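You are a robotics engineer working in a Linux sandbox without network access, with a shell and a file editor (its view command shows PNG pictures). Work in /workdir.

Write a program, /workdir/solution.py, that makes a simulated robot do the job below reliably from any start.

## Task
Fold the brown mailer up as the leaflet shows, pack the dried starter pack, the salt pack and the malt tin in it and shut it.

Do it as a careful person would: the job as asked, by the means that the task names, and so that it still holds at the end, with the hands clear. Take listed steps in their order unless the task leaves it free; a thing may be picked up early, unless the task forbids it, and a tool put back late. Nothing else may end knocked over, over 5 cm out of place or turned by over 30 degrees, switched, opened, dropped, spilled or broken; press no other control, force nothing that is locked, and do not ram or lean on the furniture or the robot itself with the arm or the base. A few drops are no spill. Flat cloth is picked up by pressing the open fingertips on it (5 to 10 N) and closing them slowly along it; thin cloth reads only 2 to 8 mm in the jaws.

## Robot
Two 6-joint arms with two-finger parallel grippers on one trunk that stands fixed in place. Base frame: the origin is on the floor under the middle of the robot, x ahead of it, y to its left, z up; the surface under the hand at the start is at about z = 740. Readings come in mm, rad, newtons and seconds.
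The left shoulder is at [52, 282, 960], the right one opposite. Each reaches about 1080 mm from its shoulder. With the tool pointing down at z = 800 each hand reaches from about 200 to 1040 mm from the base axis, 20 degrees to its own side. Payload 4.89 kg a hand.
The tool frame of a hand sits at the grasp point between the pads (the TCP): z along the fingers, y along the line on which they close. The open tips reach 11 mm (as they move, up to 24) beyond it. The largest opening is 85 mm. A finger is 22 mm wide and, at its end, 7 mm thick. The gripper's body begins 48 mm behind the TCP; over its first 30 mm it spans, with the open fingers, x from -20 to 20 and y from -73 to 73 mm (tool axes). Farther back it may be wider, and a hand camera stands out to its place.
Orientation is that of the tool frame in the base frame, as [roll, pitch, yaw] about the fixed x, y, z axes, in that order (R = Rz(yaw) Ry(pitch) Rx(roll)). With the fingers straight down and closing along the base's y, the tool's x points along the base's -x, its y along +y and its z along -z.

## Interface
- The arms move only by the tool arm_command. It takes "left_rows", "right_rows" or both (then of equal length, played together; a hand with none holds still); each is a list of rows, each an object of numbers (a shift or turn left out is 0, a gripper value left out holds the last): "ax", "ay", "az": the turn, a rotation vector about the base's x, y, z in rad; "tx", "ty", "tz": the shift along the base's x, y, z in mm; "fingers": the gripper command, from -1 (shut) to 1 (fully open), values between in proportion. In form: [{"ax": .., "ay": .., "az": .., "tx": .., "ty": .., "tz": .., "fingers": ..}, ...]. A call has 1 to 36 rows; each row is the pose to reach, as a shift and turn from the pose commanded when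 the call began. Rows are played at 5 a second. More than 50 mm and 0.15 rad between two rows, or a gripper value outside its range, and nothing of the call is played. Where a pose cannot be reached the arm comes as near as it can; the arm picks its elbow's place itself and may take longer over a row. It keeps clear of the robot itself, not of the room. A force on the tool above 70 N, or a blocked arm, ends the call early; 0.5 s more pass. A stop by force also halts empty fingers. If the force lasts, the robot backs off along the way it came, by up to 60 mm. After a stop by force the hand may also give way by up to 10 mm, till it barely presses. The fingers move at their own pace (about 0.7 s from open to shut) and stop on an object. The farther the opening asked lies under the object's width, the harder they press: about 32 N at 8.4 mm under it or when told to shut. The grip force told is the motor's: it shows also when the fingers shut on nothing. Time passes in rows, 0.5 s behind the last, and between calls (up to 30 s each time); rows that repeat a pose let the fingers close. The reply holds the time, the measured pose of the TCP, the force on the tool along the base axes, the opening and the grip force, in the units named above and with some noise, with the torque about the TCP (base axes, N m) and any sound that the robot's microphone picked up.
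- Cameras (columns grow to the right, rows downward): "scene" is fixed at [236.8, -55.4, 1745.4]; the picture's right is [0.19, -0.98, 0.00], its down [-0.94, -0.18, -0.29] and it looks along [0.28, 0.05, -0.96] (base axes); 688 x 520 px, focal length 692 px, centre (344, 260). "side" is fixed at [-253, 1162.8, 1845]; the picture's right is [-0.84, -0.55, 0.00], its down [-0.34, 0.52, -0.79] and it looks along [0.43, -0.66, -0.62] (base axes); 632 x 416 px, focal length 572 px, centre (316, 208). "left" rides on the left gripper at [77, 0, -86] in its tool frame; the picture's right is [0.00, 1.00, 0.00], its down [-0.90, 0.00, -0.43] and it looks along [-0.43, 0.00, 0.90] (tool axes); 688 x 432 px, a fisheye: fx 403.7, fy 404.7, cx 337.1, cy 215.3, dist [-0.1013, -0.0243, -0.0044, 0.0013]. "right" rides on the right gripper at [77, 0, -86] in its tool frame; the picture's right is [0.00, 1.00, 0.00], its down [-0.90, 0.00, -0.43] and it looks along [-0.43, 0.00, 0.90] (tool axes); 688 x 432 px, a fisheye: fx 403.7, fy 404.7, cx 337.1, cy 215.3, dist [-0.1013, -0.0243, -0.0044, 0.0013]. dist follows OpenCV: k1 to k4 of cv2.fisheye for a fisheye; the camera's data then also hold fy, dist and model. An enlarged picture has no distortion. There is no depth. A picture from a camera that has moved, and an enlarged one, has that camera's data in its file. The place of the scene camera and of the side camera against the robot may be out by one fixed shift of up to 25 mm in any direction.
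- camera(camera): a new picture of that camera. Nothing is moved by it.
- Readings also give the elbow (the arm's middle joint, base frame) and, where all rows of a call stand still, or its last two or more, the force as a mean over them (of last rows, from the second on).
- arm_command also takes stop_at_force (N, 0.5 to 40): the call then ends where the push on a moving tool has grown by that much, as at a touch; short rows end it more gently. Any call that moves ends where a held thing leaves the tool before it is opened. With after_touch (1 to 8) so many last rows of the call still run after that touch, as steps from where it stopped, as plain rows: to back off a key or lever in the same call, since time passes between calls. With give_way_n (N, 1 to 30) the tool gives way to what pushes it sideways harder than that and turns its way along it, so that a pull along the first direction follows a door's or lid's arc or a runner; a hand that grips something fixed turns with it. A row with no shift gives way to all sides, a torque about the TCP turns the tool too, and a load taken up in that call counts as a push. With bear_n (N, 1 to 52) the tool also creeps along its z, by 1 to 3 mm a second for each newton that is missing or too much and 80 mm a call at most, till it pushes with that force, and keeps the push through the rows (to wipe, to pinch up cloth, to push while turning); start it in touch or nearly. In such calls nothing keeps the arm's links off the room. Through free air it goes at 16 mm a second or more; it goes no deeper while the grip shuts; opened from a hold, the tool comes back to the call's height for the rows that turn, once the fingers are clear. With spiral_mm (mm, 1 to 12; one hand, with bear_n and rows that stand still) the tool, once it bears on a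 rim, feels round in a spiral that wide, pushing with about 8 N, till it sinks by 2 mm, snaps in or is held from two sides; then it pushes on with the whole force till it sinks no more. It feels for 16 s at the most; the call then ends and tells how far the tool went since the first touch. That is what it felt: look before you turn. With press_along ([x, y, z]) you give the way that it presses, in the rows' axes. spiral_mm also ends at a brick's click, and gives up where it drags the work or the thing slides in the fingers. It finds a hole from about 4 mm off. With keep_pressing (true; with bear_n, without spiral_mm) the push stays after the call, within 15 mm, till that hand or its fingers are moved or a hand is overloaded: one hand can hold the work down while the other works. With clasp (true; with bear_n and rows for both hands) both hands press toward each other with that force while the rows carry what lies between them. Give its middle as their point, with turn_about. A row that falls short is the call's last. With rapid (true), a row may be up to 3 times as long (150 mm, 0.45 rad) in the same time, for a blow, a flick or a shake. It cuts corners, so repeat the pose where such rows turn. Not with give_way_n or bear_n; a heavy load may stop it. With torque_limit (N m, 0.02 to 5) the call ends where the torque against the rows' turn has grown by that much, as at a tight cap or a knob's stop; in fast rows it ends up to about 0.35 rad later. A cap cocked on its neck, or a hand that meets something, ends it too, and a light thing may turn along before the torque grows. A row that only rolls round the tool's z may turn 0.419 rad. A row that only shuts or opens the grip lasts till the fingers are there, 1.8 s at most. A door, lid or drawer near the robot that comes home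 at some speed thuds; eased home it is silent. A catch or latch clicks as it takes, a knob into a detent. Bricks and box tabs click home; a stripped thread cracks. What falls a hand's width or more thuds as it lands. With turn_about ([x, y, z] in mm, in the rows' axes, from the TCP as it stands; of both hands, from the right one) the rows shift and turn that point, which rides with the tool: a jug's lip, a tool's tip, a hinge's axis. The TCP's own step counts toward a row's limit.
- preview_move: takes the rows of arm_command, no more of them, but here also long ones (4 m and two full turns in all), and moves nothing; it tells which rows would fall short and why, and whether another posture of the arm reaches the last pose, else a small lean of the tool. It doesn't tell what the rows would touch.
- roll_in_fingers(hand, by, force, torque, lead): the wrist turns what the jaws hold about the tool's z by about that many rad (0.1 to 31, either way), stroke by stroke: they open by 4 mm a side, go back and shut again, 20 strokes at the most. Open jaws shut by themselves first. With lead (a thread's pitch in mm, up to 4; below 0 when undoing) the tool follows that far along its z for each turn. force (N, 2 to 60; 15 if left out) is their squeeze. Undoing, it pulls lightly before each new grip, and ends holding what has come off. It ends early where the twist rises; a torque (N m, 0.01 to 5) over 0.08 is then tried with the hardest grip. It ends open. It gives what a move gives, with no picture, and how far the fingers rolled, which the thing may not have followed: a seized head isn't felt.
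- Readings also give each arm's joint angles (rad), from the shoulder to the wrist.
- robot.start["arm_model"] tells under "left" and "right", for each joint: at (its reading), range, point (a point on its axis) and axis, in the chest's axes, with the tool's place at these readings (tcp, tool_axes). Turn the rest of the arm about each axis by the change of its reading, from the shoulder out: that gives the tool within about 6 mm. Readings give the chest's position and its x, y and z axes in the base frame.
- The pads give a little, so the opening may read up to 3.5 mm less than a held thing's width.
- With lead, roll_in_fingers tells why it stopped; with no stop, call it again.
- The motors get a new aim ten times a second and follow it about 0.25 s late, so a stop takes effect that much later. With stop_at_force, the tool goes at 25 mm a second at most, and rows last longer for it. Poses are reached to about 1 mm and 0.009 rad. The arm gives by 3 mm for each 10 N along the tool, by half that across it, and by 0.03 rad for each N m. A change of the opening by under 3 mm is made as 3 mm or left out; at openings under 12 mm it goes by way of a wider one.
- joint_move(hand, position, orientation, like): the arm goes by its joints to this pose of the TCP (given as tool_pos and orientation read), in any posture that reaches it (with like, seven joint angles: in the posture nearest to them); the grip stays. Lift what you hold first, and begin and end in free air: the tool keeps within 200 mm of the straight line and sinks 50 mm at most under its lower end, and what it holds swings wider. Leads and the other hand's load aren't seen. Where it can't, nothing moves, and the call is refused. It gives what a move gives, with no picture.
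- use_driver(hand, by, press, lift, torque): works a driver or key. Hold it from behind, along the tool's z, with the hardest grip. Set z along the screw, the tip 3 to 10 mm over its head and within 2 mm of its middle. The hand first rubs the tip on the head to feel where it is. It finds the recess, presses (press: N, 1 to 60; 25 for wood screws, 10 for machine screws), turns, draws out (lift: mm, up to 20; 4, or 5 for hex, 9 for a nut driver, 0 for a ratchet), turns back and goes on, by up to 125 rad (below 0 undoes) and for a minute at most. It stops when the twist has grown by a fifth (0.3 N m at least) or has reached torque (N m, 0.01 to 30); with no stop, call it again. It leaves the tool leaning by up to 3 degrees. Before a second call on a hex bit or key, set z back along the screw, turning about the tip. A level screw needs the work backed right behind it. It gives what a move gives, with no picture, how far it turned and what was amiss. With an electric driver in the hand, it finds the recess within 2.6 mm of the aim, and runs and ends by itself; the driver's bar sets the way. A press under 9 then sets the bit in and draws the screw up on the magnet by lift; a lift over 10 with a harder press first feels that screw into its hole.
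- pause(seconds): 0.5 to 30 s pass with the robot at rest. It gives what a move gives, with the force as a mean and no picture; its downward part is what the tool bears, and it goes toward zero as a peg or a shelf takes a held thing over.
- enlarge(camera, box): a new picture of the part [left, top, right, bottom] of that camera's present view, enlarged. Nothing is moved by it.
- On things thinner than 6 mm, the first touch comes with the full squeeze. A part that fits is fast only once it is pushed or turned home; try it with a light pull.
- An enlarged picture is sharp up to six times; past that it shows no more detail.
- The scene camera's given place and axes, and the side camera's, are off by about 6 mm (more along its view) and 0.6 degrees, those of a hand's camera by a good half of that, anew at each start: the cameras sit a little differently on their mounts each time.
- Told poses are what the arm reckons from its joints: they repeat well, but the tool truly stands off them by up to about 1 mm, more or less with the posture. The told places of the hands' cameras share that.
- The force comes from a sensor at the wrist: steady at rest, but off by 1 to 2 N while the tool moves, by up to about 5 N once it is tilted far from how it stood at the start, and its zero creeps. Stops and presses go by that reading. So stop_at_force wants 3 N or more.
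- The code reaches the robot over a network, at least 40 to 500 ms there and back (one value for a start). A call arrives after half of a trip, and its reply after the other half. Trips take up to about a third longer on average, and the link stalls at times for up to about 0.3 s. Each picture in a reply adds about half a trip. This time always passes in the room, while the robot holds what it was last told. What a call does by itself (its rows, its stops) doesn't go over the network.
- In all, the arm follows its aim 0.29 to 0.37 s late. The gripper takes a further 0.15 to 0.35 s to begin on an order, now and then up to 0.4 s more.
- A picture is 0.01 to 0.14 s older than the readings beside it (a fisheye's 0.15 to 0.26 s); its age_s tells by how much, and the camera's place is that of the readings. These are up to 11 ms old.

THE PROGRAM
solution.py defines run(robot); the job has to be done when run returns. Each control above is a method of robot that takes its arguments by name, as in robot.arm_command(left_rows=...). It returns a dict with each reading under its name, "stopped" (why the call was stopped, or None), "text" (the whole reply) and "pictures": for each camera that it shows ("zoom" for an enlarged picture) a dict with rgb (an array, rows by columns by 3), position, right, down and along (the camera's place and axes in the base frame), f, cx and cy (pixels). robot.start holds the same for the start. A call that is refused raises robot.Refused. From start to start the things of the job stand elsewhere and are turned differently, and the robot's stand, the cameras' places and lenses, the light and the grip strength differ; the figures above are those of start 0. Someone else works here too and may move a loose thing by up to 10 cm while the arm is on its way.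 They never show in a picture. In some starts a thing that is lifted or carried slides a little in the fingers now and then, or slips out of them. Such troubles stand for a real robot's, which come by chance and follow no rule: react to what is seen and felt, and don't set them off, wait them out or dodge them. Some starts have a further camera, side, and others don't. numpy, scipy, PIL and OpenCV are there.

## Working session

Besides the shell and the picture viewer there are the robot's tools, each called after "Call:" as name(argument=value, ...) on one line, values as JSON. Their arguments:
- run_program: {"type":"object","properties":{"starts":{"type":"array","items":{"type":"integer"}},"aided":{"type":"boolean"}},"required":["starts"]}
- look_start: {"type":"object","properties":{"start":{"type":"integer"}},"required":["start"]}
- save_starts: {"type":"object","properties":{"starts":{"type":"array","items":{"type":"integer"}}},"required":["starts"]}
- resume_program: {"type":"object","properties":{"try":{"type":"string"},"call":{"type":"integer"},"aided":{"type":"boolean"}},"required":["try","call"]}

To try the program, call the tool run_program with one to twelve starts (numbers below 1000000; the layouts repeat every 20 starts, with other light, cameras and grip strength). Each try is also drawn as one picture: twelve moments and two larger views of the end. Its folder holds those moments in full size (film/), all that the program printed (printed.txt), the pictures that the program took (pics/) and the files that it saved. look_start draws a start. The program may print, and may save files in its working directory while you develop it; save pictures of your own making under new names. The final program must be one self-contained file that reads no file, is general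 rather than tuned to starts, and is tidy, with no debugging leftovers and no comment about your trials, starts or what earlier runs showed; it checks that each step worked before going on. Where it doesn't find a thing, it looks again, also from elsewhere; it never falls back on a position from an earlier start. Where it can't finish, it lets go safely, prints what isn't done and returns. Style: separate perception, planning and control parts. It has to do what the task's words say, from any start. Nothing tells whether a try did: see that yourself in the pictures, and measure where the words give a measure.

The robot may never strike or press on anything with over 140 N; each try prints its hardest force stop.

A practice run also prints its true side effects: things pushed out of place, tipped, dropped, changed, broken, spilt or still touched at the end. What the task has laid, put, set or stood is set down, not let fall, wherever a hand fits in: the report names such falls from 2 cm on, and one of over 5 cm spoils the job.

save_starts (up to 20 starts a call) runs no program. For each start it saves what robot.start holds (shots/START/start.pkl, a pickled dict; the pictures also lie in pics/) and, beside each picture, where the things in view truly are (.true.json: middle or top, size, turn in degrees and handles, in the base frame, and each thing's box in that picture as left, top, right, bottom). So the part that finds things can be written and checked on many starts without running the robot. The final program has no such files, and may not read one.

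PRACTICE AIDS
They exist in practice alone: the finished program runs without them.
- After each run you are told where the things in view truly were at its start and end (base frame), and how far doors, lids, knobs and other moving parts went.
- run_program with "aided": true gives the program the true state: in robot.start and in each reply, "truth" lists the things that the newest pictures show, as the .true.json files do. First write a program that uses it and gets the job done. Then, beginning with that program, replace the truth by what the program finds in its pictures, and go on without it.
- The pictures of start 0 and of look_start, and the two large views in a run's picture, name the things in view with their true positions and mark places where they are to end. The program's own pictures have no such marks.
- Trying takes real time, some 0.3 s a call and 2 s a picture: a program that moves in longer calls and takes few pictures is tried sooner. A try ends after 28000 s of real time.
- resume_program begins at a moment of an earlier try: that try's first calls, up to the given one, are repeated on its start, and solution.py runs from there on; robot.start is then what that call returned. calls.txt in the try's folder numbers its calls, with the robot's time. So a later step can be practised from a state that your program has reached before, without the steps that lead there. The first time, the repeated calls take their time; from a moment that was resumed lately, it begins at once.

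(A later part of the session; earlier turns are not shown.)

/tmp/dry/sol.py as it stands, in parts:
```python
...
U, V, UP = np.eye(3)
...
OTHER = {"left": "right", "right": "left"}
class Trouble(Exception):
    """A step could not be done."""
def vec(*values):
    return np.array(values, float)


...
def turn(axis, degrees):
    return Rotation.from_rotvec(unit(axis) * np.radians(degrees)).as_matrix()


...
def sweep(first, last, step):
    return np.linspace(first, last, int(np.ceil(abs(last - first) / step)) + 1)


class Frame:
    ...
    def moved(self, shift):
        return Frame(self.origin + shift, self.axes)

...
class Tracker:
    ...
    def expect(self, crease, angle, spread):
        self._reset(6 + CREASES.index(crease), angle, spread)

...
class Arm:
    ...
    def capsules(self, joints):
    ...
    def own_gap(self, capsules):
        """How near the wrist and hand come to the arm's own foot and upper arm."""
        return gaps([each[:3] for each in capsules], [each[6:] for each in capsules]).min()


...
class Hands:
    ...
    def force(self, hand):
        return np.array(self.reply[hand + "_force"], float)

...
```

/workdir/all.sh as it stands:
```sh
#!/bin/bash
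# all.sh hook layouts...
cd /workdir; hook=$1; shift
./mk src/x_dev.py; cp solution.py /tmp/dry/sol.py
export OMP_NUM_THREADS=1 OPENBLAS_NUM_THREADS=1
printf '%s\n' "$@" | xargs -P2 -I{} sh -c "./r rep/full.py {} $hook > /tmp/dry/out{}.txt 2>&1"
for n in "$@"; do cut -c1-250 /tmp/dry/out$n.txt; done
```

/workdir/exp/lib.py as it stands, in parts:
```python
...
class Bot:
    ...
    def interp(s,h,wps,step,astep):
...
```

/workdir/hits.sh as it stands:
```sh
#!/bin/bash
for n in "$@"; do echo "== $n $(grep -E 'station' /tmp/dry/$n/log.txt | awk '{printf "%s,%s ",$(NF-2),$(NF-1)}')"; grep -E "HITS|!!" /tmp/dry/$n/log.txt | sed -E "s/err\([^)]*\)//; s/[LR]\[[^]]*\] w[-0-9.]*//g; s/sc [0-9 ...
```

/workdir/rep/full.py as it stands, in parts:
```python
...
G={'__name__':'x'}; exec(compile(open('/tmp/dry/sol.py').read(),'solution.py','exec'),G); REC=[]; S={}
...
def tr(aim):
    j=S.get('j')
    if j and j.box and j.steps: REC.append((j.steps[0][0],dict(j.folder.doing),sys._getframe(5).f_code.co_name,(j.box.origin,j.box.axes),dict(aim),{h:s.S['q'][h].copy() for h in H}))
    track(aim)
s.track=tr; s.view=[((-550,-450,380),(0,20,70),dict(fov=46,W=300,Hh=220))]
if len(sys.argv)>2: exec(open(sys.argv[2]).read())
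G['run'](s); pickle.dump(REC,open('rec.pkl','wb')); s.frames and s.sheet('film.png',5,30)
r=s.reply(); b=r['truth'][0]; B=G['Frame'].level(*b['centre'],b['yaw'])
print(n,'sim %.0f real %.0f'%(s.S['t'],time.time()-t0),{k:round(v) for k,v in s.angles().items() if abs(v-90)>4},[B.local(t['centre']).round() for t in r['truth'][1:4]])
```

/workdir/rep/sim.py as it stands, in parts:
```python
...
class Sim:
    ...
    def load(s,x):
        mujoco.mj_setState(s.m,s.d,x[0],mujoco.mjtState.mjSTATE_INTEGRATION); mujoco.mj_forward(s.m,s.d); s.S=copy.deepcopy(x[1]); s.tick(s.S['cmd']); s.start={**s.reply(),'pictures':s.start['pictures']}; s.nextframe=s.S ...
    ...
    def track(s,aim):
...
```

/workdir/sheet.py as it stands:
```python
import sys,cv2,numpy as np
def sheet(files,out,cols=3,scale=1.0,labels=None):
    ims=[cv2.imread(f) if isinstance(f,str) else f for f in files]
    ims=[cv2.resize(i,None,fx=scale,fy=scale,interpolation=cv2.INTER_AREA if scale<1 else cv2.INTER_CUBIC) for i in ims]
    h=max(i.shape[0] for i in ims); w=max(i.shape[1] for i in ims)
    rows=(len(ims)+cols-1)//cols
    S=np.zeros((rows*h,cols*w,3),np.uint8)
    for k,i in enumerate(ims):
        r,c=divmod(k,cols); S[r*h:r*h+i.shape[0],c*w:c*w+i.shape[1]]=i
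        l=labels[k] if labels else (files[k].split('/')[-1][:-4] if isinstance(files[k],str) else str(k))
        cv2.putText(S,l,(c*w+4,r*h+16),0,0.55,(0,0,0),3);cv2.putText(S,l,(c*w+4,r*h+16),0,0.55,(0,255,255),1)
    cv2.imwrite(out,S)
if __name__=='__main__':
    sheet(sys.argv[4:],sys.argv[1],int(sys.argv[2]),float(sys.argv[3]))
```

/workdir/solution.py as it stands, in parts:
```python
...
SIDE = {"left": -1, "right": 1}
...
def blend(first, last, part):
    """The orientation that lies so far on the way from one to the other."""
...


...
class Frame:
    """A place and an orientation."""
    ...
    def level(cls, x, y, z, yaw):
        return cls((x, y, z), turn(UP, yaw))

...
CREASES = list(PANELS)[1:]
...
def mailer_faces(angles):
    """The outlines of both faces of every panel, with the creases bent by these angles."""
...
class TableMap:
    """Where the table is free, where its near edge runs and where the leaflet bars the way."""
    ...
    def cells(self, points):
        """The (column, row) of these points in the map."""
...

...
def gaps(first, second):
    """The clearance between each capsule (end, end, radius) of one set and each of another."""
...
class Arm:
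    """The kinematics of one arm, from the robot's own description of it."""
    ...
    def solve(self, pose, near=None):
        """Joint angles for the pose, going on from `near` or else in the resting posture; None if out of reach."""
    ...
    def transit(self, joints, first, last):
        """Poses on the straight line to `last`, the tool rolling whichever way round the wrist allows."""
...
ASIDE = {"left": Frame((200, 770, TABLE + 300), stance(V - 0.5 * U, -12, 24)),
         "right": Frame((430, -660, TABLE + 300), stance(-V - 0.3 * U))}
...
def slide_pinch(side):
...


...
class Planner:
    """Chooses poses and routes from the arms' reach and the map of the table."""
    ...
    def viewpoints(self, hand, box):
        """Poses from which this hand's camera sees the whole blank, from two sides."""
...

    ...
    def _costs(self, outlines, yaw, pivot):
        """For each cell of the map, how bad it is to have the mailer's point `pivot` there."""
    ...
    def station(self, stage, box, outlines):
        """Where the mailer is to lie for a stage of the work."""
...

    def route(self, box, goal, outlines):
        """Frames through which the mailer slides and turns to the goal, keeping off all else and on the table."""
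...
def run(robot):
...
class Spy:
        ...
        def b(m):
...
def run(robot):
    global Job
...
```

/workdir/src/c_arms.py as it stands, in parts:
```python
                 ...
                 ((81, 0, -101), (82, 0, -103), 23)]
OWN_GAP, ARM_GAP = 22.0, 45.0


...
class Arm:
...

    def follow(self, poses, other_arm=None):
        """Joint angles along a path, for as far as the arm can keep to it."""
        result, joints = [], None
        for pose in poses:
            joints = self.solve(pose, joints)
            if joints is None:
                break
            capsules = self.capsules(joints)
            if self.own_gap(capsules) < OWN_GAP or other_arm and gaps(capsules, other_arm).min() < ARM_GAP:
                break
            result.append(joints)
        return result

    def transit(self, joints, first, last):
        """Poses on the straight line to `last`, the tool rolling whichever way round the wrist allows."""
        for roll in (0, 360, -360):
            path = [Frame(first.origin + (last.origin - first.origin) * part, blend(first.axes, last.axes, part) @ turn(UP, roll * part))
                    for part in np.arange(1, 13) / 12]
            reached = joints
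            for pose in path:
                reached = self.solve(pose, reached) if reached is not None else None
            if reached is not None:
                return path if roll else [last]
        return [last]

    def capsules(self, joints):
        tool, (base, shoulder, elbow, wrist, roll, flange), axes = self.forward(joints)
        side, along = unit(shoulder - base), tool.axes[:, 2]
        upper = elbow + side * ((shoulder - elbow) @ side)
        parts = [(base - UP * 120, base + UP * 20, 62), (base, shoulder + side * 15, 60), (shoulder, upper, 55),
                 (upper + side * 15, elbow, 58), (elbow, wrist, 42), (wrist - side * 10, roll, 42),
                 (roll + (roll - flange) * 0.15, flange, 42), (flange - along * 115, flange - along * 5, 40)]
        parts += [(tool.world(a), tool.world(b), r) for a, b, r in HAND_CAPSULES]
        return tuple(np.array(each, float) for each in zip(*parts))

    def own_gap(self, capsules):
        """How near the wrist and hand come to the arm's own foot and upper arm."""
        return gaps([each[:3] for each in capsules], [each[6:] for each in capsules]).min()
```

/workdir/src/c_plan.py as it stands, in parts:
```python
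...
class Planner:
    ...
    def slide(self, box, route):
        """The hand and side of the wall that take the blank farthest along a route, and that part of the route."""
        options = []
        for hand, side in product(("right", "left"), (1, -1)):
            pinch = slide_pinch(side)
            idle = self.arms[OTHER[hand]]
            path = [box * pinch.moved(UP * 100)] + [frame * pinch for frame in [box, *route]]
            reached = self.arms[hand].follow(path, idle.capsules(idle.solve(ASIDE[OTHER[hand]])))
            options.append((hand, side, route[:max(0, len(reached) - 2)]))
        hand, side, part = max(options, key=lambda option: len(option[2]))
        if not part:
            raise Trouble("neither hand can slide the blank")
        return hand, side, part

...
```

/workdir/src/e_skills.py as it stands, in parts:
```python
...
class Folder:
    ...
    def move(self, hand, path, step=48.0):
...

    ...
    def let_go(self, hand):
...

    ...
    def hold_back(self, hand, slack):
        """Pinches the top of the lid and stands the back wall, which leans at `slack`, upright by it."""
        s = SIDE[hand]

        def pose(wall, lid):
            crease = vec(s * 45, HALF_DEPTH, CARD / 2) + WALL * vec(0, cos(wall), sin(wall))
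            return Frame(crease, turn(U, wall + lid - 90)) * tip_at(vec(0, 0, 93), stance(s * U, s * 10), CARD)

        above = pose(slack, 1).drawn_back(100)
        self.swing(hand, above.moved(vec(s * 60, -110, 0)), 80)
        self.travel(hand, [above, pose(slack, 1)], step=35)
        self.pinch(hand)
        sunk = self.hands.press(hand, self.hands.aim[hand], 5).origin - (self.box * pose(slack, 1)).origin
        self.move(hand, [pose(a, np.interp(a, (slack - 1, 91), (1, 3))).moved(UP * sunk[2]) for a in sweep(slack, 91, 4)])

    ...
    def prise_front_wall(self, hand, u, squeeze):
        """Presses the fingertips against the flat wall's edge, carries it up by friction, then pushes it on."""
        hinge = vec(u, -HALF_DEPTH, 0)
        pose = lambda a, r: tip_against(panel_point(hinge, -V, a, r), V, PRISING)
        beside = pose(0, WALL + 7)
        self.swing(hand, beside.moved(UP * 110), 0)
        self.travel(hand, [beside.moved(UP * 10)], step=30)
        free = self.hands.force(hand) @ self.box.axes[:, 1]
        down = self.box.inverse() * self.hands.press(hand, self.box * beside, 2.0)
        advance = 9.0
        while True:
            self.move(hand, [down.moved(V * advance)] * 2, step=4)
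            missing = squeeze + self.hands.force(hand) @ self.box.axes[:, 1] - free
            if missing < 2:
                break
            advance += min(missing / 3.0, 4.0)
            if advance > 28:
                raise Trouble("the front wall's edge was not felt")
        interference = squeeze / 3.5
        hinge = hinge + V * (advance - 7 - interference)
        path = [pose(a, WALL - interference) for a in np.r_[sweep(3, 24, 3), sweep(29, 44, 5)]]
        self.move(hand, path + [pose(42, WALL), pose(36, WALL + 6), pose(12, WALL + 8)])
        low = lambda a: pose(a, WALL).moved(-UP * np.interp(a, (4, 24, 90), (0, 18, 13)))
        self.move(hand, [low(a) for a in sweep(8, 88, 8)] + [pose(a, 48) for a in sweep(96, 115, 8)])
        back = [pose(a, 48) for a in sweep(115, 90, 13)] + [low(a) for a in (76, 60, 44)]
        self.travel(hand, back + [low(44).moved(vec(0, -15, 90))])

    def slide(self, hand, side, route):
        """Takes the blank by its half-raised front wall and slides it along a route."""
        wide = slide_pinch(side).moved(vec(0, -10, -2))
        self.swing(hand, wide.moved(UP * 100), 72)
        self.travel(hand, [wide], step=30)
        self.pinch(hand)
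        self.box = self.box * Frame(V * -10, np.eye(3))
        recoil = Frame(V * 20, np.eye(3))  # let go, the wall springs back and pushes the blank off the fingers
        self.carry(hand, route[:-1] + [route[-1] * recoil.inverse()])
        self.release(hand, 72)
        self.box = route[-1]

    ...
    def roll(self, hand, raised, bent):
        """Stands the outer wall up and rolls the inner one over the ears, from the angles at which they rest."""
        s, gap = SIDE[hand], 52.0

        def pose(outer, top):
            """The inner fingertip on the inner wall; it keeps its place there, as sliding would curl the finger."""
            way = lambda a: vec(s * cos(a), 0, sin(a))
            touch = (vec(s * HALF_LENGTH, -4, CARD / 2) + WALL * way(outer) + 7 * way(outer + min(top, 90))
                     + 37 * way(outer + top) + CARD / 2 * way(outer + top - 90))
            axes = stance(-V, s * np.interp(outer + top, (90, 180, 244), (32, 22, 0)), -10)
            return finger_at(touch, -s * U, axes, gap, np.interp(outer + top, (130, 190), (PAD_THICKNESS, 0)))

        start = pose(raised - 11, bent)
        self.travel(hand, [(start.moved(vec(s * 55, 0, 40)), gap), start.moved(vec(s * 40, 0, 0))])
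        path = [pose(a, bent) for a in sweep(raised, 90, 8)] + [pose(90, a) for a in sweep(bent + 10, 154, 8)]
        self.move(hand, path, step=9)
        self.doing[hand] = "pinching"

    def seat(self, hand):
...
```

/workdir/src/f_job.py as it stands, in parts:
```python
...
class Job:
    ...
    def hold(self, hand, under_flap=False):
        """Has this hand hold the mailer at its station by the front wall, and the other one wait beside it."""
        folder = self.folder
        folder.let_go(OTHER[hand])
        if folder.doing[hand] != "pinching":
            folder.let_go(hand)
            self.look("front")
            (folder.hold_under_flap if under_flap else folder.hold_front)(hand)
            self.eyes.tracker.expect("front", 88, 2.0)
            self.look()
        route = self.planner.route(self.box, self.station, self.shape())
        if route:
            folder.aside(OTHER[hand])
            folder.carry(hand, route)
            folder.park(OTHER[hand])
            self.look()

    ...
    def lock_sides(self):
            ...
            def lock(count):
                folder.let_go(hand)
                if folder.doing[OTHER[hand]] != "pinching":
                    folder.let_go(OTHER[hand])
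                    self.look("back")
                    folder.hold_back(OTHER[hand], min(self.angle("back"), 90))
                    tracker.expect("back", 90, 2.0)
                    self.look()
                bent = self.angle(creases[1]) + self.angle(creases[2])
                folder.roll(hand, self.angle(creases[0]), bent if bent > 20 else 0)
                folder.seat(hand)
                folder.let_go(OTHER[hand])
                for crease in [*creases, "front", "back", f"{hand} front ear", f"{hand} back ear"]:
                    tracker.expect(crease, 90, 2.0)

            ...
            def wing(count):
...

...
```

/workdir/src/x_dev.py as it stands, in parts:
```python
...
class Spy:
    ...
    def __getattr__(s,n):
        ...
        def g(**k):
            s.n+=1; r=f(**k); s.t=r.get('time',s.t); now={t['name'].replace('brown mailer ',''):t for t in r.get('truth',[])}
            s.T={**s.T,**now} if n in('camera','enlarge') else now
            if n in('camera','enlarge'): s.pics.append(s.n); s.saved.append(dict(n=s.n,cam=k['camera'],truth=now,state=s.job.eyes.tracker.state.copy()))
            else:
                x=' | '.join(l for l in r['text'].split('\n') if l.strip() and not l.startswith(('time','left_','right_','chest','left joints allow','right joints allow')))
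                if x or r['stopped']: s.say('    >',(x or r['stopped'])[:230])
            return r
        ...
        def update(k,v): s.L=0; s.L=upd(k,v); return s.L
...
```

```bash
cd /workdir; cat > rep/st.py <<'E'
import sys,pickle,numpy as np
exec(open('/workdir/solution.py').read().split('def run(robot)')[0])
S=pickle.load(open(sys.argv[1]+'/saved.pkl','rb')); a,b=map(int,sys.argv[2:4]); sh=lambda n:''.join(w[0] for w in n.split()) if ' ' in n else n
for s in S:
    if a<=s['n']<=b: print(s['n'],s['cam'],' '.join('%s=%.0f'%(sh(k),v) for k,v in zip(CREASES,s['state'][6:22])))
E
python3 rep/st.py runs/026_start34 181 222;  python3 rep/st.py runs/026_start26 173 200; python3 rep/st.py runs/026_start21 187 202; sed -n '186,194p' runs/026_start34/calls.txt; ls runs/026_start34/pics | sed -n '60,120p' | grep png | tr '\n' ' '; ls runs/026_start34/film
```

```text
181 right front=88 back=69 lid=2 flap=0 lbe=84 lfe=90 lw=0 lo=41 lt=2 li=2 rbe=88 rfe=88 rw=0 ro=43 rt=2 ri=2
187 scene front=86 back=90 lid=2 flap=0 lbe=83 lfe=90 lw=0 lo=42 lt=2 li=2 rbe=88 rfe=88 rw=1 ro=42 rt=2 ri=2
188 right front=86 back=90 lid=2 flap=0 lbe=83 lfe=90 lw=0 lo=42 lt=2 li=2 rbe=88 rfe=88 rw=1 ro=42 rt=2 ri=2
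218 scene front=86 back=91 lid=3 flap=0 lbe=83 lfe=90 lw=0 lo=41 lt=2 li=2 rbe=88 rfe=88 rw=1 ro=42 rt=2 ri=2
221 scene front=85 back=79 lid=3 flap=-0 lbe=83 lfe=90 lw=0 lo=40 lt=2 li=2 rbe=88 rfe=88 rw=0 ro=55 rt=7 ri=2
222 left front=85 back=79 lid=3 flap=-0 lbe=83 lfe=90 lw=0 lo=40 lt=2 li=2 rbe=88 rfe=88 rw=0 ro=55 rt=7 ri=2
173 right front=89 back=69 lid=2 flap=0 lbe=86 lfe=89 lw=1 lo=43 lt=2 li=2 rbe=87 rfe=88 rw=1 ro=43 rt=2 ri=2
181 scene front=86 back=90 lid=2 flap=0 lbe=86 lfe=89 lw=1 lo=43 lt=2 li=2 rbe=87 rfe=88 rw=1 ro=42 rt=2 ri=2
182 right front=86 back=90 lid=2 flap=0 lbe=86 lfe=89 lw=1 lo=43 lt=2 li=2 rbe=87 rfe=88 rw=1 ro=42 rt=2 ri=2
196 scene front=86 back=91 lid=3 flap=0 lbe=86 lfe=89 lw=1 lo=42 lt=2 li=2 rbe=87 rfe=88 rw=1 ro=42 rt=2 ri=2
199 scene front=86 back=79 lid=3 flap=0 lbe=86 lfe=89 lw=1 lo=42 lt=2 li=2 rbe=87 rfe=88 rw=0 ro=48 rt=9 ri=10
200 left front=86 back=79 lid=3 flap=0 lbe=86 lfe=89 lw=1 lo=42 lt=2 li=2 rbe=87 rfe=88 rw=0 ro=48 rt=9 ri=10
187 scene front=86 back=90 lid=2 flap=0 lbe=87 lfe=90 lw=1 lo=43 lt=1 li=1 rbe=87 rfe=88 rw=1 ro=43 rt=1 ri=1
188 right front=86 back=90 lid=2 flap=0 lbe=87 lfe=90 lw=1 lo=43 lt=1 li=1 rbe=87 rfe=88 rw=1 ro=43 rt=1 ri=1
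201 scene front=90 back=90 lid=3 flap=1 lbe=87 lfe=90 lw=0 lo=43 lt=1 li=1 rbe=90 rfe=90 rw=1 ro=90 rt=89 ri=91
202 left front=90 back=90 lid=3 flap=1 lbe=87 lfe=90 lw=0 lo=43 lt=1 li=1 rbe=90 rfe=90 rw=1 ro=90 rt=89 ri=91
186 371.8 s arm_command
187 371.8 s enlarge
188 371.9 s camera
189 375.1 s arm_command
190 382.9 s arm_command
191 384.4 s arm_command
192 387.5 s arm_command
193 389.4 s arm_command
194 391.3 s arm_command
135_zoom.png 136_left.png 148_zoom.png 149_left.png 154_zoom.png 155_left.png 156_right.png 161_zoom.png 162_right.png 174_zoom.png 175_right.png 184_zoom.png 185_right.png 189_zoom.png 190_left.png 191_right.png 197_zoom.png 198_left.png 207_zoom.png 208_left.png 212_zoom.png 213_left.png 214_right.png 220_zoom.png 221_right.png 255_zoom.png 258_zoom.png 259_left.png 260_right.png 268_zoom.png 269_right.png 00_0s.png
01_34s.png
02_52s.png
03_84s.png
04_112s.png
05_184s.png
06_240s.png
07_337s.png
08_421s.png
09_586s.png
10_695s.png
11_795s.png
```

```bash
cd /workdir; sed -n '189,209p' runs/026_start21/calls.txt | tr '\n' ';'; python3 sheet.py view/a.png 3 0.55 runs/026_start34/film/08_421s.png runs/026_start21/film/{08,11}*.png
```

```text
189 391.6 s arm_command;190 399.6 s arm_command;191 400.8 s arm_command;192 403.9 s arm_command;193 407.6 s arm_command;194 410.1 s arm_command;195 412.1 s arm_command;196 416.7 s arm_command;197 418.7 s arm_command;198 420.2 s arm_command;199 421.8 s arm_command;200 423.6 s arm_command;201 423.7 s enlarge;202 424.0 s camera;203 427.3 s arm_command;204 435.3 s arm_command;205 436.4 s arm_command;206 439.6 s arm_command;207 441.6 s arm_command;208 446.2 s arm_command;209 448.1 s arm_command;
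```

View /workdir/view/a.png

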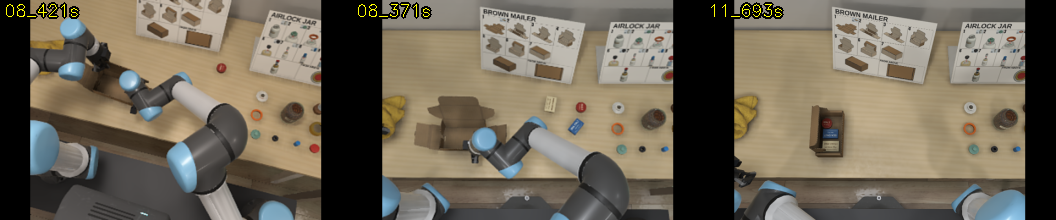

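```bash
cd /workdir; python3 - <<'E'
p='rep/full.py'; s=open(p).read()
s=s.replace("    track(aim)\n","""    track(aim)
    for h in H if j else ():
        A=j.hands.arms[h]; g=A.own_gap(A.capsules(s.S['q'][h]))
        if g<40: s.S['hits'].setdefault((h,'self',int(g//20*20)),0)
""")
open(p,'w').write(s)
p='src/x_dev.py'; s=open(p).read()
s=s.replace("'right joints allow')))","'right joints allow','stops so far')) and 'as much as was asked' not in l)").replace("if x or r['stopped']: s.say","if x: s.say")
open(p,'w').write(s)
E
cat > /tmp/h3.py <<'E'
_old=G['tweak']
def tw(j,spy):
    _old(j,spy); j.steps=j.steps[:1]
G['tweak']=tw
E
./all.sh /tmp/h3.py 18 0 8 1 14 6 >/dev/null; ./hits.sh 18 0 8 1 14 6
```

```text
== 18 
== 0 
== 8 
== 1 
== 14 
== 6 
```

```bash
cd /workdir; cat > /tmp/g2.py <<'E'
import pickle,numpy as np
exec(open('/workdir/solution.py').read().split('# ---------------- development')[0])
np.set_printoptions(precision=0,suppress=True,linewidth=200)
st=pickle.load(open('/workdir/shots/18/start.pkl','rb')); arms={h:Arm(st,h) for h in SIDE}; arm=arms['left']; P=Planner(arms)
for box in (Frame.level(449,197,740,132),Frame.level(558,76,740,34)):
  a=P.viewpoints('left',box)[-1]; b=ASIDE['left']; q=arm.solve(a); print(a.origin,len(arm.transit(q,a,b)))
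  for t in np.arange(0,14)/13:
    p=Frame(a.origin+(b.origin-a.origin)*t,blend(a.axes,b.axes,t)); q=arm.solve(p,q); c=arm.capsules(q); G=gaps([e[:5] for e in c],[e[6:] for e in c])
    print(p.origin,round(np.linalg.norm(b.origin-p.origin)),np.degrees(q),G.min(1),'elbow',c[0][4],'up',c[1][2])
E
python3 /tmp/g2.py
```

```text
[ 314.  126. 1050.] 1
[ 314.  126. 1050.] 654 [ 29. -16. 117. 101.  90.  64.] [285. 277. 241. 275.  43.] elbow [ -48.  472. 1368.] up [-112.  358. 1368.]
[ 305.  175. 1049.] 604 [ 22. -25. 123. 101.  90.  50.] [245. 239. 222. 275.  43.] elbow [-107.  481. 1346.] up [-156.  360. 1346.]
[ 296.  225. 1048.] 554 [ 13. -34. 128.  99.  89.  33.] [210. 190. 193. 275.  43.] elbow [-171.  466. 1314.] up [-200.  339. 1314.]
[ 288.  274. 1048.] 503 [ -0. -43. 132.  95.  87.  13.] [180. 144. 147. 276.  43.] elbow [-230.  412. 1271.] up [-230.  281. 1271.]
[ 279.  324. 1047.] 453 [-19. -53. 134.  88.  83. -13.] [137. 113. 114. 278.  43.] elbow [-256.  302. 1219.] up [-213.  179. 1219.]
[ 270.  374. 1046.] 403 [-44. -60. 134.  76.  79. -46.] [108.  67.  76. 281.  42.] elbow [-199.  158. 1172.] up [-108.   64. 1172.]
[ 261.  423. 1045.] 352 [-69. -63. 133.  66.  77. -79.] [ 98.  33.  45. 285.  41.] elbow [ -67.   64. 1154.] up [  56.   18. 1154.]
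[ 253.  473. 1045.] 302 [ -84.  -59.  132.   64.   77. -102.] [110.  30.  42. 286.  42.] elbow [  30.   57. 1179.] up [ 161.   44. 1179.]
[ 244.  522. 1044.] 252 [ -90.  -51.  131.   67.   78. -116.] [129.  50.  60. 284.  42.] elbow [  69.   89. 1227.] up [ 200.   90. 1227.]
[ 235.  572. 1043.] 201 [ -93.  -42.  129.   71.   78. -127.] [144.  83.  92. 283.  42.] elbow [  83.  138. 1278.] up [ 213.  146. 1278.]
[ 226.  621. 1042.] 151 [ -94.  -32.  125.   75.   79. -136.] [171. 123. 131. 282.  42.] elbow [  84.  196. 1321.] up [ 215.  207. 1321.]
[ 218.  671. 1042.] 101 [ -95.  -23.  120.   77.   79. -145.] [209. 168. 175. 281.  42.] elbow [  81.  259. 1353.] up [ 212.  270. 1353.]
[ 209.  720. 1041.] 50 [ -95.  -14.  114.   78.   80. -153.] [252. 214. 221. 281.  42.] elbow [  76.  322. 1373.] up [ 206.  334. 1373.]
[ 200.  770. 1040.] 0 [ -95.   -5.  108.   78.   81. -160.] [299. 262. 267. 281.  42.] elbow [  70.  383. 1383.] up [ 201.  395. 1383.]
[ 441.  110. 1050.] 1
[ 441.  110. 1050.] 703 [ 23.  -1. 105. 104.  90.  67.] [382. 376. 267. 274.  43.] elbow [  50.  417. 1385.] up [  -2.  297. 1385.]
[ 422.  160. 1049.] 649 [ 18.  -9. 113. 106.  90.  54.] [338. 333. 252. 274.  43.] elbow [  -4.  434. 1380.] up [ -45.  310. 1380.]
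[ 404.  211. 1048.] 595 [ 11. -17. 119. 107.  89.  39.] [298. 277. 233. 273.  43.] elbow [ -62.  438. 1367.] up [ -88.  309. 1367.]
[ 385.  262. 1048.] 541 [  2. -25. 125. 107.  88.  22.] [254. 222. 214. 274.  43.] elbow [-122.  421. 1345.] up [-127.  290. 1345.]
[ 367.  313. 1047.] 487 [-10. -34. 130. 103.  84.   2.] [204. 177. 179. 274.  43.] elbow [-171.  374. 1314.] up [-149.  245. 1314.]
[ 348.  364. 1046.] 433 [-25. -41. 132.  97.  80. -22.] [164. 146. 149. 276.  42.] elbow [-192.  294. 1279.] up [-136.  175. 1279.]
[ 330.  414. 1045.] 379 [-44. -47. 133.  89.  77. -48.] [141. 131. 138. 278.  41.] elbow [-160.  201. 1250.] up [ -70.  106. 1250.]
[ 311.  465. 1045.] 324 [-61. -48. 132.  81.  75. -75.] [138. 107. 117. 280.  41.] elbow [ -86.  138. 1243.] up [  28.   75. 1243.]
[ 293.  516. 1044.] 270 [-75. -45. 131.  77.  74. -97.] [157. 100. 110. 281.  41.] elbow [ -13.  128. 1260.] up [ 113.   93. 1260.]
[ 274.  567. 1043.] 216 [ -83.  -39.  128.   77.   75. -115.] [167. 113. 122. 281.  41.] elbow [  36.  156. 1292.] up [ 166.  140. 1292.]
[ 256.  618. 1042.] 162 [ -89.  -31.  125.   77.   76. -129.] [184. 139. 147. 281.  41.] elbow [  61.  204. 1326.] up [ 192.  201. 1326.]
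[ 237.  668. 1042.] 108 [ -92.  -22.  120.   78.   78. -140.] [214. 175. 182. 281.  42.] elbow [  72.  262. 1354.] up [ 203.  266. 1354.]
[ 219.  719. 1041.] 54 [ -94.  -13.  114.   78.   79. -151.] [254. 217. 223. 281.  42.] elbow [  73.  323. 1374.] up [ 204.  331. 1374.]
[ 200.  770. 1040.] 0 [ -95.   -5.  108.   78.   81. -160.] [299. 262. 267. 281.  42.] elbow [  70.  383. 1383.] up [ 201.  395. 1383.]
```

```bash
cd /workdir; python3 - <<'E'
import pickle,numpy as np
for n,px in ((0,(516,271)),(2,((772-392)/.62,168/.62)),(3,((1135-784)/.62,118/.62))):
    p=pickle.load(open(f'shots/{n}/start.pkl','rb'))['pictures']['side']
    d=np.array(p['along'])+np.array(p['right'])*(px[0]-p['cx'])/p['f']+np.array(p['down'])*(px[1]-p['cy'])/p['f']; o=np.array(p['position']); print(n,o+d*(800-o[2])/d[2])
E
```

```text
0 [-102.14459663  -10.05779276  800.        ]
2 [ 815.30069478 -126.37724771  800.        ]
3 [1039.96314294  -89.78125761  800.        ]
```

```bash
cd /workdir; python3 - <<'E'
p='src/c_arms.py'; s=open(p).read()
s=s.replace('''OWN_GAP, ARM_GAP = 22.0, 45.0
''','''MAST = (vec((-100, 0, 800)), vec((-50, 0, 1750)), vec(70))
OWN_GAP, ARM_GAP = 22.0, 45.0
''')
s=s.replace('''    def follow(self, poses, other_arm=None):
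        """Joint angles along a path, for as far as the arm can keep to it."""
        result, joints = [], None
''','''    def follow(self, poses, joints=None, other_arm=None):
        """Joint angles along a path, for as far as the arm can keep to it."""
        result = []
''')
a=s.index('    def transit('); b=s.index('    def capsules(')
s=s[:a]+'''    def transit(self, joints, first, last):
        """Poses on the way to `last`: round the arm's own foot, and rolling whichever way round the wrist allows."""
        parts = np.arange(13) / 12
        points = first.origin + (last.origin - first.origin) * parts[:, None]
        outward = (points - self.points[0]) * (1, 1, 0)
        spans = np.linalg.norm(outward, axis=1)
        detour = np.maximum(np.minimum(np.interp(parts, (0, 1), spans[[0, -1]]), 430) - spans, 0)
        points += outward * (detour / spans)[:, None]
        for roll in (0, 360, -360):
            path = [Frame(point, blend(first.axes, last.axes, part) @ turn(UP, roll * part)) for point, part in zip(points[1:], parts[1:])]
            if len(self.follow(path, joints)) == len(path):
                return path if roll or detour.max() > 10 else [last]
        return [last]

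'''+s[b:]
s=s.replace('''        """How near the wrist and hand come to the arm's own foot and upper arm."""
        return gaps([each[:3] for each in capsules], [each[6:] for each in capsules]).min()''','''        """How near the wrist and hand come to the arm's own foot and upper arm, and the elbow to the camera's mast."""
        return min(gaps([each[:3] for each in capsules], [each[6:] for each in capsules]).min(), gaps(capsules, MAST).min())''')
open(p,'w').write(s)
p='src/c_plan.py'; s=open(p).read()
s=s.replace("follow(path, idle.capsules","follow(path, other_arm=idle.capsules")
open(p,'w').write(s)
p='src/e_skills.py'; s=open(p).read()
s=s.replace("np.interp(a, (slack - 1, 91), (1, 3))).moved(UP * sunk[2]) for a in sweep(slack, 91, 4)","np.interp(a, (slack - 1, 91), (1, -7))).moved(UP * sunk[2]) for a in sweep(slack, 91, 4)")
s=s.replace('''        """Pinches the top of the lid and stands the back wall, which leans at `slack`, upright by it."""''','''        """Pinches the top of the lid and stands the back wall, which leans at `slack`, upright by it.

        The lid is tipped back a little, or the rolling side wall would catch on its wing."""''')
s=s.replace("recoil = Frame(V * 20,","recoil = Frame(V * 11,")
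s=s.replace('''        self.move(hand, path, step=9)
        self.doing[hand] = "pinching"
''','''        free = self.hands.force(hand)
        self.move(hand, path, step=9)
        if np.linalg.norm(self.hands.force(hand) - free) > 14:
            raise Trouble(f"the {hand} inner wall jammed")
        self.doing[hand] = "pinching"
''')
open(p,'w').write(s)
p='src/f_job.py'; s=open(p).read()
s=s.replace('''                    tracker.expect("back", 90, 2.0)
''','''                    tracker.expect("back", 90, 2.0)
                    tracker.expect("lid", -6, 2.0)
''')
s=s.replace('''                folder.let_go(OTHER[hand])
                for crease in [*creases''','''                folder.let_go(OTHER[hand])
                tracker.expect("lid", 0, 2.0)
                for crease in [*creases''')
open(p,'w').write(s)
E
./all.sh "" 18 0 1 6 | cut -c1-150; ./hits.sh 18 0 1 6; grep -A3 hold_back /tmp/dry/1/log.txt | cut -c1-150
```

```text
raising the front and back walls: neither hand can slide the blank
raising the front and back walls: neither hand can slide the blank
raising the front and back walls: neither hand can slide the blank
Stopped: neither hand can slide the blank. Not done: raising the front and back walls; folding in the ears; raising the outer side walls; locking the 
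18 sim 127 real 16 {'front wall': 59, 'back wall': 0, 'lid': 0, 'tuck flap': 0, 'left back ear': 0, 'left front ear': 0, 'left lid wing': 0, 'left out
The mailer is folded, packed and shut.
0 sim 682 real 78 {'right wall top': 86} [array([-49.,   5.,  10.]), array([ 6.,  7., 10.]), array([56., 26., 10.])]
The mailer is folded, packed and shut.
1 sim 683 real 77 {'right wall top': 86} [array([-49.,   6.,  10.]), array([ 6.,  8., 10.]), array([56., 27., 10.])]
The mailer is folded, packed and shut.
6 sim 653 real 72 {'right wall top': 86} [array([-50.,   4.,  10.]), array([ 4.,  6., 10.]), array([53., 27., 10.])]
== 18 320,238 312,238 312,238 
 49 t102 carry left fw=86 HITS {'left self 20', 'left self 0'} 
 51 t105 slide left fw=59 HITS {'left self 20', 'left self 0'} 
 55 t111 look 392 333 -140 L1930 HITS {'left self 0', 'left self -60', 'left self -40', 'left self 20', 'left self -20'} 
 59 t119 carry left fw=85 HITS {'left self 20'} 
 61 t121 slide left fw=59 HITS {'left self 20'} 
 65 t127 look 385 326 -130 L1900 HITS {'left self 20'} 
 65 t127 !! slide neither hand can slide the blank 
 69 t127 !! slide neither hand can slide the blank 
 73 t127 !! slide neither hand can slide the blank 
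== 0 320,238 448,262 464,198 
 48 t 97 carry right fw=85 HITS {'right self 20'} 
 88 t211 fold_back_wall bw=75 lid=6 HITS {'left self 0', 'left self -20', 'left self 20'} 
 238 t450 pick w44.7 HITS {'right self 20'} 
== 1 392,238 448,262 464,198 
== 6 416,334 472,318 464,198 
 69 t143 hold_down right fw=81 bw=8 lid=5 HITS {'arms 2 7 15', 'arms 2 7 30'} maxF 27 
 74 t154 hold_down right bw=44 lid=0 HITS {'arms 2 7 30'} maxF 27 
 181 t352   hold_back left err(0.3 3.2 -0.0) bw=84 lid=2 L[0.4 1.8 6.4] w2.8  
 183 t352 look 444 262 -90 L2160 err(0.2 0.0 -0.0) [lid~-4/2] sc 0.82
 186 t364   roll right err(0.1 2.9 -0.2) rbe=89 row=88 rwt=72 riw=82 L[0.3 0.9 1.9] w2.8 R[-1.9 -0.2  1.6] w52.2  
 187 t367     > heard: click 
```

```bash
cd /workdir; sed -i 's/np.interp(a, (slack - 1, 91), (1, -7))).moved(UP \* sunk\[2\]) for a in sweep(slack, 91, 4)/np.interp(a, (slack - 1, 90.5), (1, -2))).moved(UP * sunk[2]) for a in sweep(slack, 90.5, 4)/' src/e_skills.py; sed -i '/tracker.expect("lid", -6, 2.0)/d; /tracker.expect("lid", 0, 2.0)/d' src/f_job.py; ./mk src/x_dev.py; cat > /tmp/g3.py <<'E'
import pickle,numpy as np,sys
exec(open('/workdir/solution.py').read().split('# ---------------- development')[0])
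np.set_printoptions(precision=0,suppress=True,linewidth=200)
st=pickle.load(open('/workdir/shots/18/start.pkl','rb')); arms={h:Arm(st,h) for h in SIDE}; P=Planner(arms)
T=TableMap.__new__(TableMap); vars(T).update(pickle.load(open('/tmp/dry/18/map44.pkl','rb'))); P.table=T
ang=np.zeros(16); ang[0]=58; sh=mailer_faces(ang)[::2]; box=Frame.level(448,196,740,131); goal=P.station('walls',box,sh); R=P.route(box,goal,sh)
for f in [box]+R:
    o=[]
    for h in SIDE:
        idle=arms[OTHER[h]]; ic=idle.capsules(idle.solve(ASIDE[OTHER[h]]))
        for side in (1,-1):
            q=arms[h].solve(f*slide_pinch(side))
            if q is None: o.append('-'); continue
            c=arms[h].capsules(q); o.append('%s q6=%d own%d oth%d'%(h[0],np.degrees(q[5]),arms[h].own_gap(c),gaps(c,ic).min()))
    print(f.origin[:2],round(f.yaw),'%.0f'%P._costs(sh,f.yaw,np.zeros(3))[tuple(np.round(T.cells(f.origin)[::-1]).astype(int))],' | '.join(o))
E
python3 /tmp/g3.py
```

```text
[448. 196.] 131 0 l q6=-46 own173 oth423 | l q6=138 own168 oth412 | r q6=97 own121 oth163 | r q6=-86 own136 oth256
[429. 212.] 140 0 l q6=-39 own158 oth428 | l q6=144 own171 oth419 | r q6=91 own110 oth126 | r q6=-92 own126 oth222
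[403. 235.] 150 0 l q6=-34 own123 oth432 | l q6=150 own164 oth428 | r q6=84 own90 oth82 | r q6=-99 own113 oth177
[403. 251.] 150 0 l q6=-36 own119 oth435 | l q6=147 own160 oth431 | r q6=85 own90 oth74 | r q6=-98 own110 oth169
[403. 267.] 150 0 l q6=-39 own116 oth437 | l q6=145 own157 oth435 | r q6=85 own90 oth67 | r q6=-97 own108 oth162
[403. 283.] 150 0 l q6=-42 own114 oth439 | l q6=143 own155 oth439 | r q6=86 own88 oth62 | r q6=-97 own106 oth155
[403. 299.] 150 0 l q6=-44 own112 oth442 | l q6=140 own153 oth443 | r q6=87 own86 oth58 | r q6=-96 own103 oth149
[403. 315.] 150 0 l q6=-47 own111 oth444 | l q6=138 own151 oth446 | r q6=87 own84 oth56 | r q6=-95 own101 oth145
[403. 331.] 150 0 l q6=-50 own110 oth448 | l q6=136 own149 oth451 | r q6=88 own82 oth56 | r q6=-95 own99 oth141
[403. 347.] 150 0 l q6=-52 own110 oth451 | l q6=133 own149 oth455 | r q6=88 own81 oth58 | r q6=-94 own97 oth136
[403. 363.] 150 0 l q6=-55 own111 oth455 | l q6=131 own148 oth460 | - | -
[403. 379.] 150 0 l q6=-57 own112 oth460 | l q6=129 own148 oth465 | - | -
[403. 395.] 150 0 l q6=-60 own114 oth465 | l q6=127 own149 oth470 | - | -
[403. 411.] 150 0 l q6=-62 own116 oth471 | l q6=124 own150 oth476 | - | -
[403. 427.] 150 0 l q6=-64 own119 oth478 | l q6=122 own151 oth482 | - | -
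[403. 443.] 150 0 l q6=-67 own122 oth485 | l q6=120 own153 oth488 | - | -
[408. 464.] 160 1 l q6=-60 own121 oth493 | l q6=126 own155 oth496 | - | -
[412. 484.] 170 1 l q6=-54 own118 oth500 | l q6=132 own155 oth501 | - | -
[416. 485.] 180 0 l q6=-44 own110 oth496 | l q6=141 own151 oth504 | - | -
[420. 468.] -170 0 l q6=-32 own96 oth481 | l q6=151 own141 oth503 | - | -
[424. 448.] -160 0 l q6=-19 own84 oth466 | l q6=163 own129 oth495 | - | -
[413. 427.] -150 0 l q6=-7 own59 oth444 | - | - | -
[413. 411.] -150 0 l q6=-4 own57 oth439 | - | - | -
[413. 395.] -150 0 l q6=-1 own55 oth436 | - | r q6=32 own59 oth18 | -
[413. 379.] -150 0 l q6=1 own54 oth433 | - | r q6=32 own61 oth25 | -
[413. 363.] -150 0 l q6=4 own54 oth432 | - | r q6=31 own62 oth34 | -
[387. 340.] -140 0 l q6=18 own26 oth421 | l q6=-165 own61 oth437 | r q6=22 own42 oth24 | r q6=-158 own65 oth44
[378. 331.] -130 0 l q6=32 own17 oth422 | l q6=-154 own42 oth428 | r q6=13 own36 oth25 | r q6=-167 own55 oth32
[355. 305.] -120 0 - | - | r q6=3 own28 oth36 | -
[334. 278.] -110 0 - | - | r q6=-6 own28 oth62 | -
[330. 266.] -100 0 l q6=89 own19 oth417 | - | r q6=-17 own34 oth82 | r q6=164 own25 oth23
[320. 238.] -90 0 l q6=109 own41 oth378 | - | r q6=-28 own44 oth115 | r q6=153 own28 oth29
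```

```bash
cd /workdir; cat > rep/feas.py <<'E'
import pickle,numpy as np,sys
from multiprocessing import Pool
exec(open('/workdir/solution.py').read().split('# ---------------- development')[0])
st=pickle.load(open('/workdir/shots/1/start.pkl','rb')); arms={h:Arm(st,h) for h in SIDE}
R=pickle.load(open('/tmp/dry/1/rec.pkl','rb')); stage=sys.argv[1]
names={'walls':['raising the front'],'sides':['folding in the ears','raising the outer','locking','packing'],'lid':['folding the lid','shutting']}[stage]
R=[r for r in R if any(r[0].startswith(n) for n in names)]; end=R[-1][3][0]; R=[r for r in R if np.linalg.norm(r[3][0]-end)<16 and r[2] not in('carry','slide','prise_front_wall')]
if stage=='walls': R=R[[i for i,r in enumerate(R) if r[1]['right']=='pinching'][0]:]
K=[];last=None
for r in R:
    P={h:Frame(*r[4][h]) for h in SIDE}
    if last is None or any(np.linalg.norm(P[h].origin-last[h].origin)>25 or np.abs(P[h].axes-last[h].axes).max()>.15 for h in SIDE): K.append((r,P)); last=P
def ev(xy):
    d=np.r_[xy,740]-end; worst=(99,''); C={}; prev={h:None for h in SIDE}
    for r,P in K:
        for h in SIDE:
            far=np.linalg.norm((P[h].origin-end)[:2])>300
            if far and r[1][h]!='aside': C[h]=None; prev[h]=None; continue
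            p=P[h] if far else P[h].moved(d); q=arms[h].solve(p,r[5][h] if prev[h] is None else prev[h]); prev[h]=q
            if q is None: return (-99,h[0]+'IK:'+r[2][:9])
            C[h]=arms[h].capsules(q); worst=min(worst,(arms[h].own_gap(C[h]),h[0]+'own:'+r[2][:9]),(abs(np.degrees(q[4]))*3,h[0]+'sing:'+r[2][:9]),((180-abs(np.degrees(q[4])))*3,h[0]+'sing:'+r[2][:9]))
        if C['left'] and C['right']: worst=min(worst,(gaps([e[1:] for e in C['left']],[e[1:8] for e in C['right']]).min()-15,'arm:'+r[2][:9]),(gaps([e[1:8] for e in C['left']],[e[1:] for e in C['right']]).min()-15,'arm:'+r[2][:9]))
    return worst
X=eval(sys.argv[2]);Y=eval(sys.argv[3]); res=Pool(2).map(ev,[(x,y) for x in X for y in Y]); print(len(K),'   ',*['%-20d'%y for y in Y])
for i,x in enumerate(X): print(x,*['%4d %-15s'%r for r in res[i*len(Y):(i+1)*len(Y)]])
E
export OMP_NUM_THREADS=1; time ./r rep/feas.py walls "range(300,500,30)" "range(100,381,40)"
```

```text
89     100                  140                  180                  220                  260                  300                  340                  380                 
300  -99 lIK:move         -24 lown:move        -37 lown:move        -41 lown:move        -41 lown:move        -50 arm:travel       -64 arm:travel       -69 arm:travel     
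330   27 lown:move          2 lown:move        -11 lown:move        -11 lown:move         -5 lown:move        -28 arm:travel       -40 arm:travel       -54 arm:travel     
360   57 lown:move         33 lown:move         18 lown:move         16 lown:move         21 arm:travel         0 arm:travel       -13 arm:travel       -37 arm:travel     
390   75 arm:move          67 lown:move         53 lown:move         49 lown:move         49 arm:travel        26 arm:travel         0 arm:travel       -25 arm:travel     
420   75 arm:move          75 arm:move          75 arm:move          75 arm:move          65 arm:travel        39 arm:travel        13 arm:travel       -11 arm:travel     
450   75 arm:move          75 arm:move          75 arm:move          75 arm:move          75 arm:travel        49 arm:travel        24 arm:travel         1 arm:travel     
480   75 arm:move          75 arm:move          75 arm:move          75 arm:move          75 arm:move          58 arm:travel        34 arm:travel        11 arm:travel     
real	0m2.725s
user	0m5.023s
sys	0m0.044s
```

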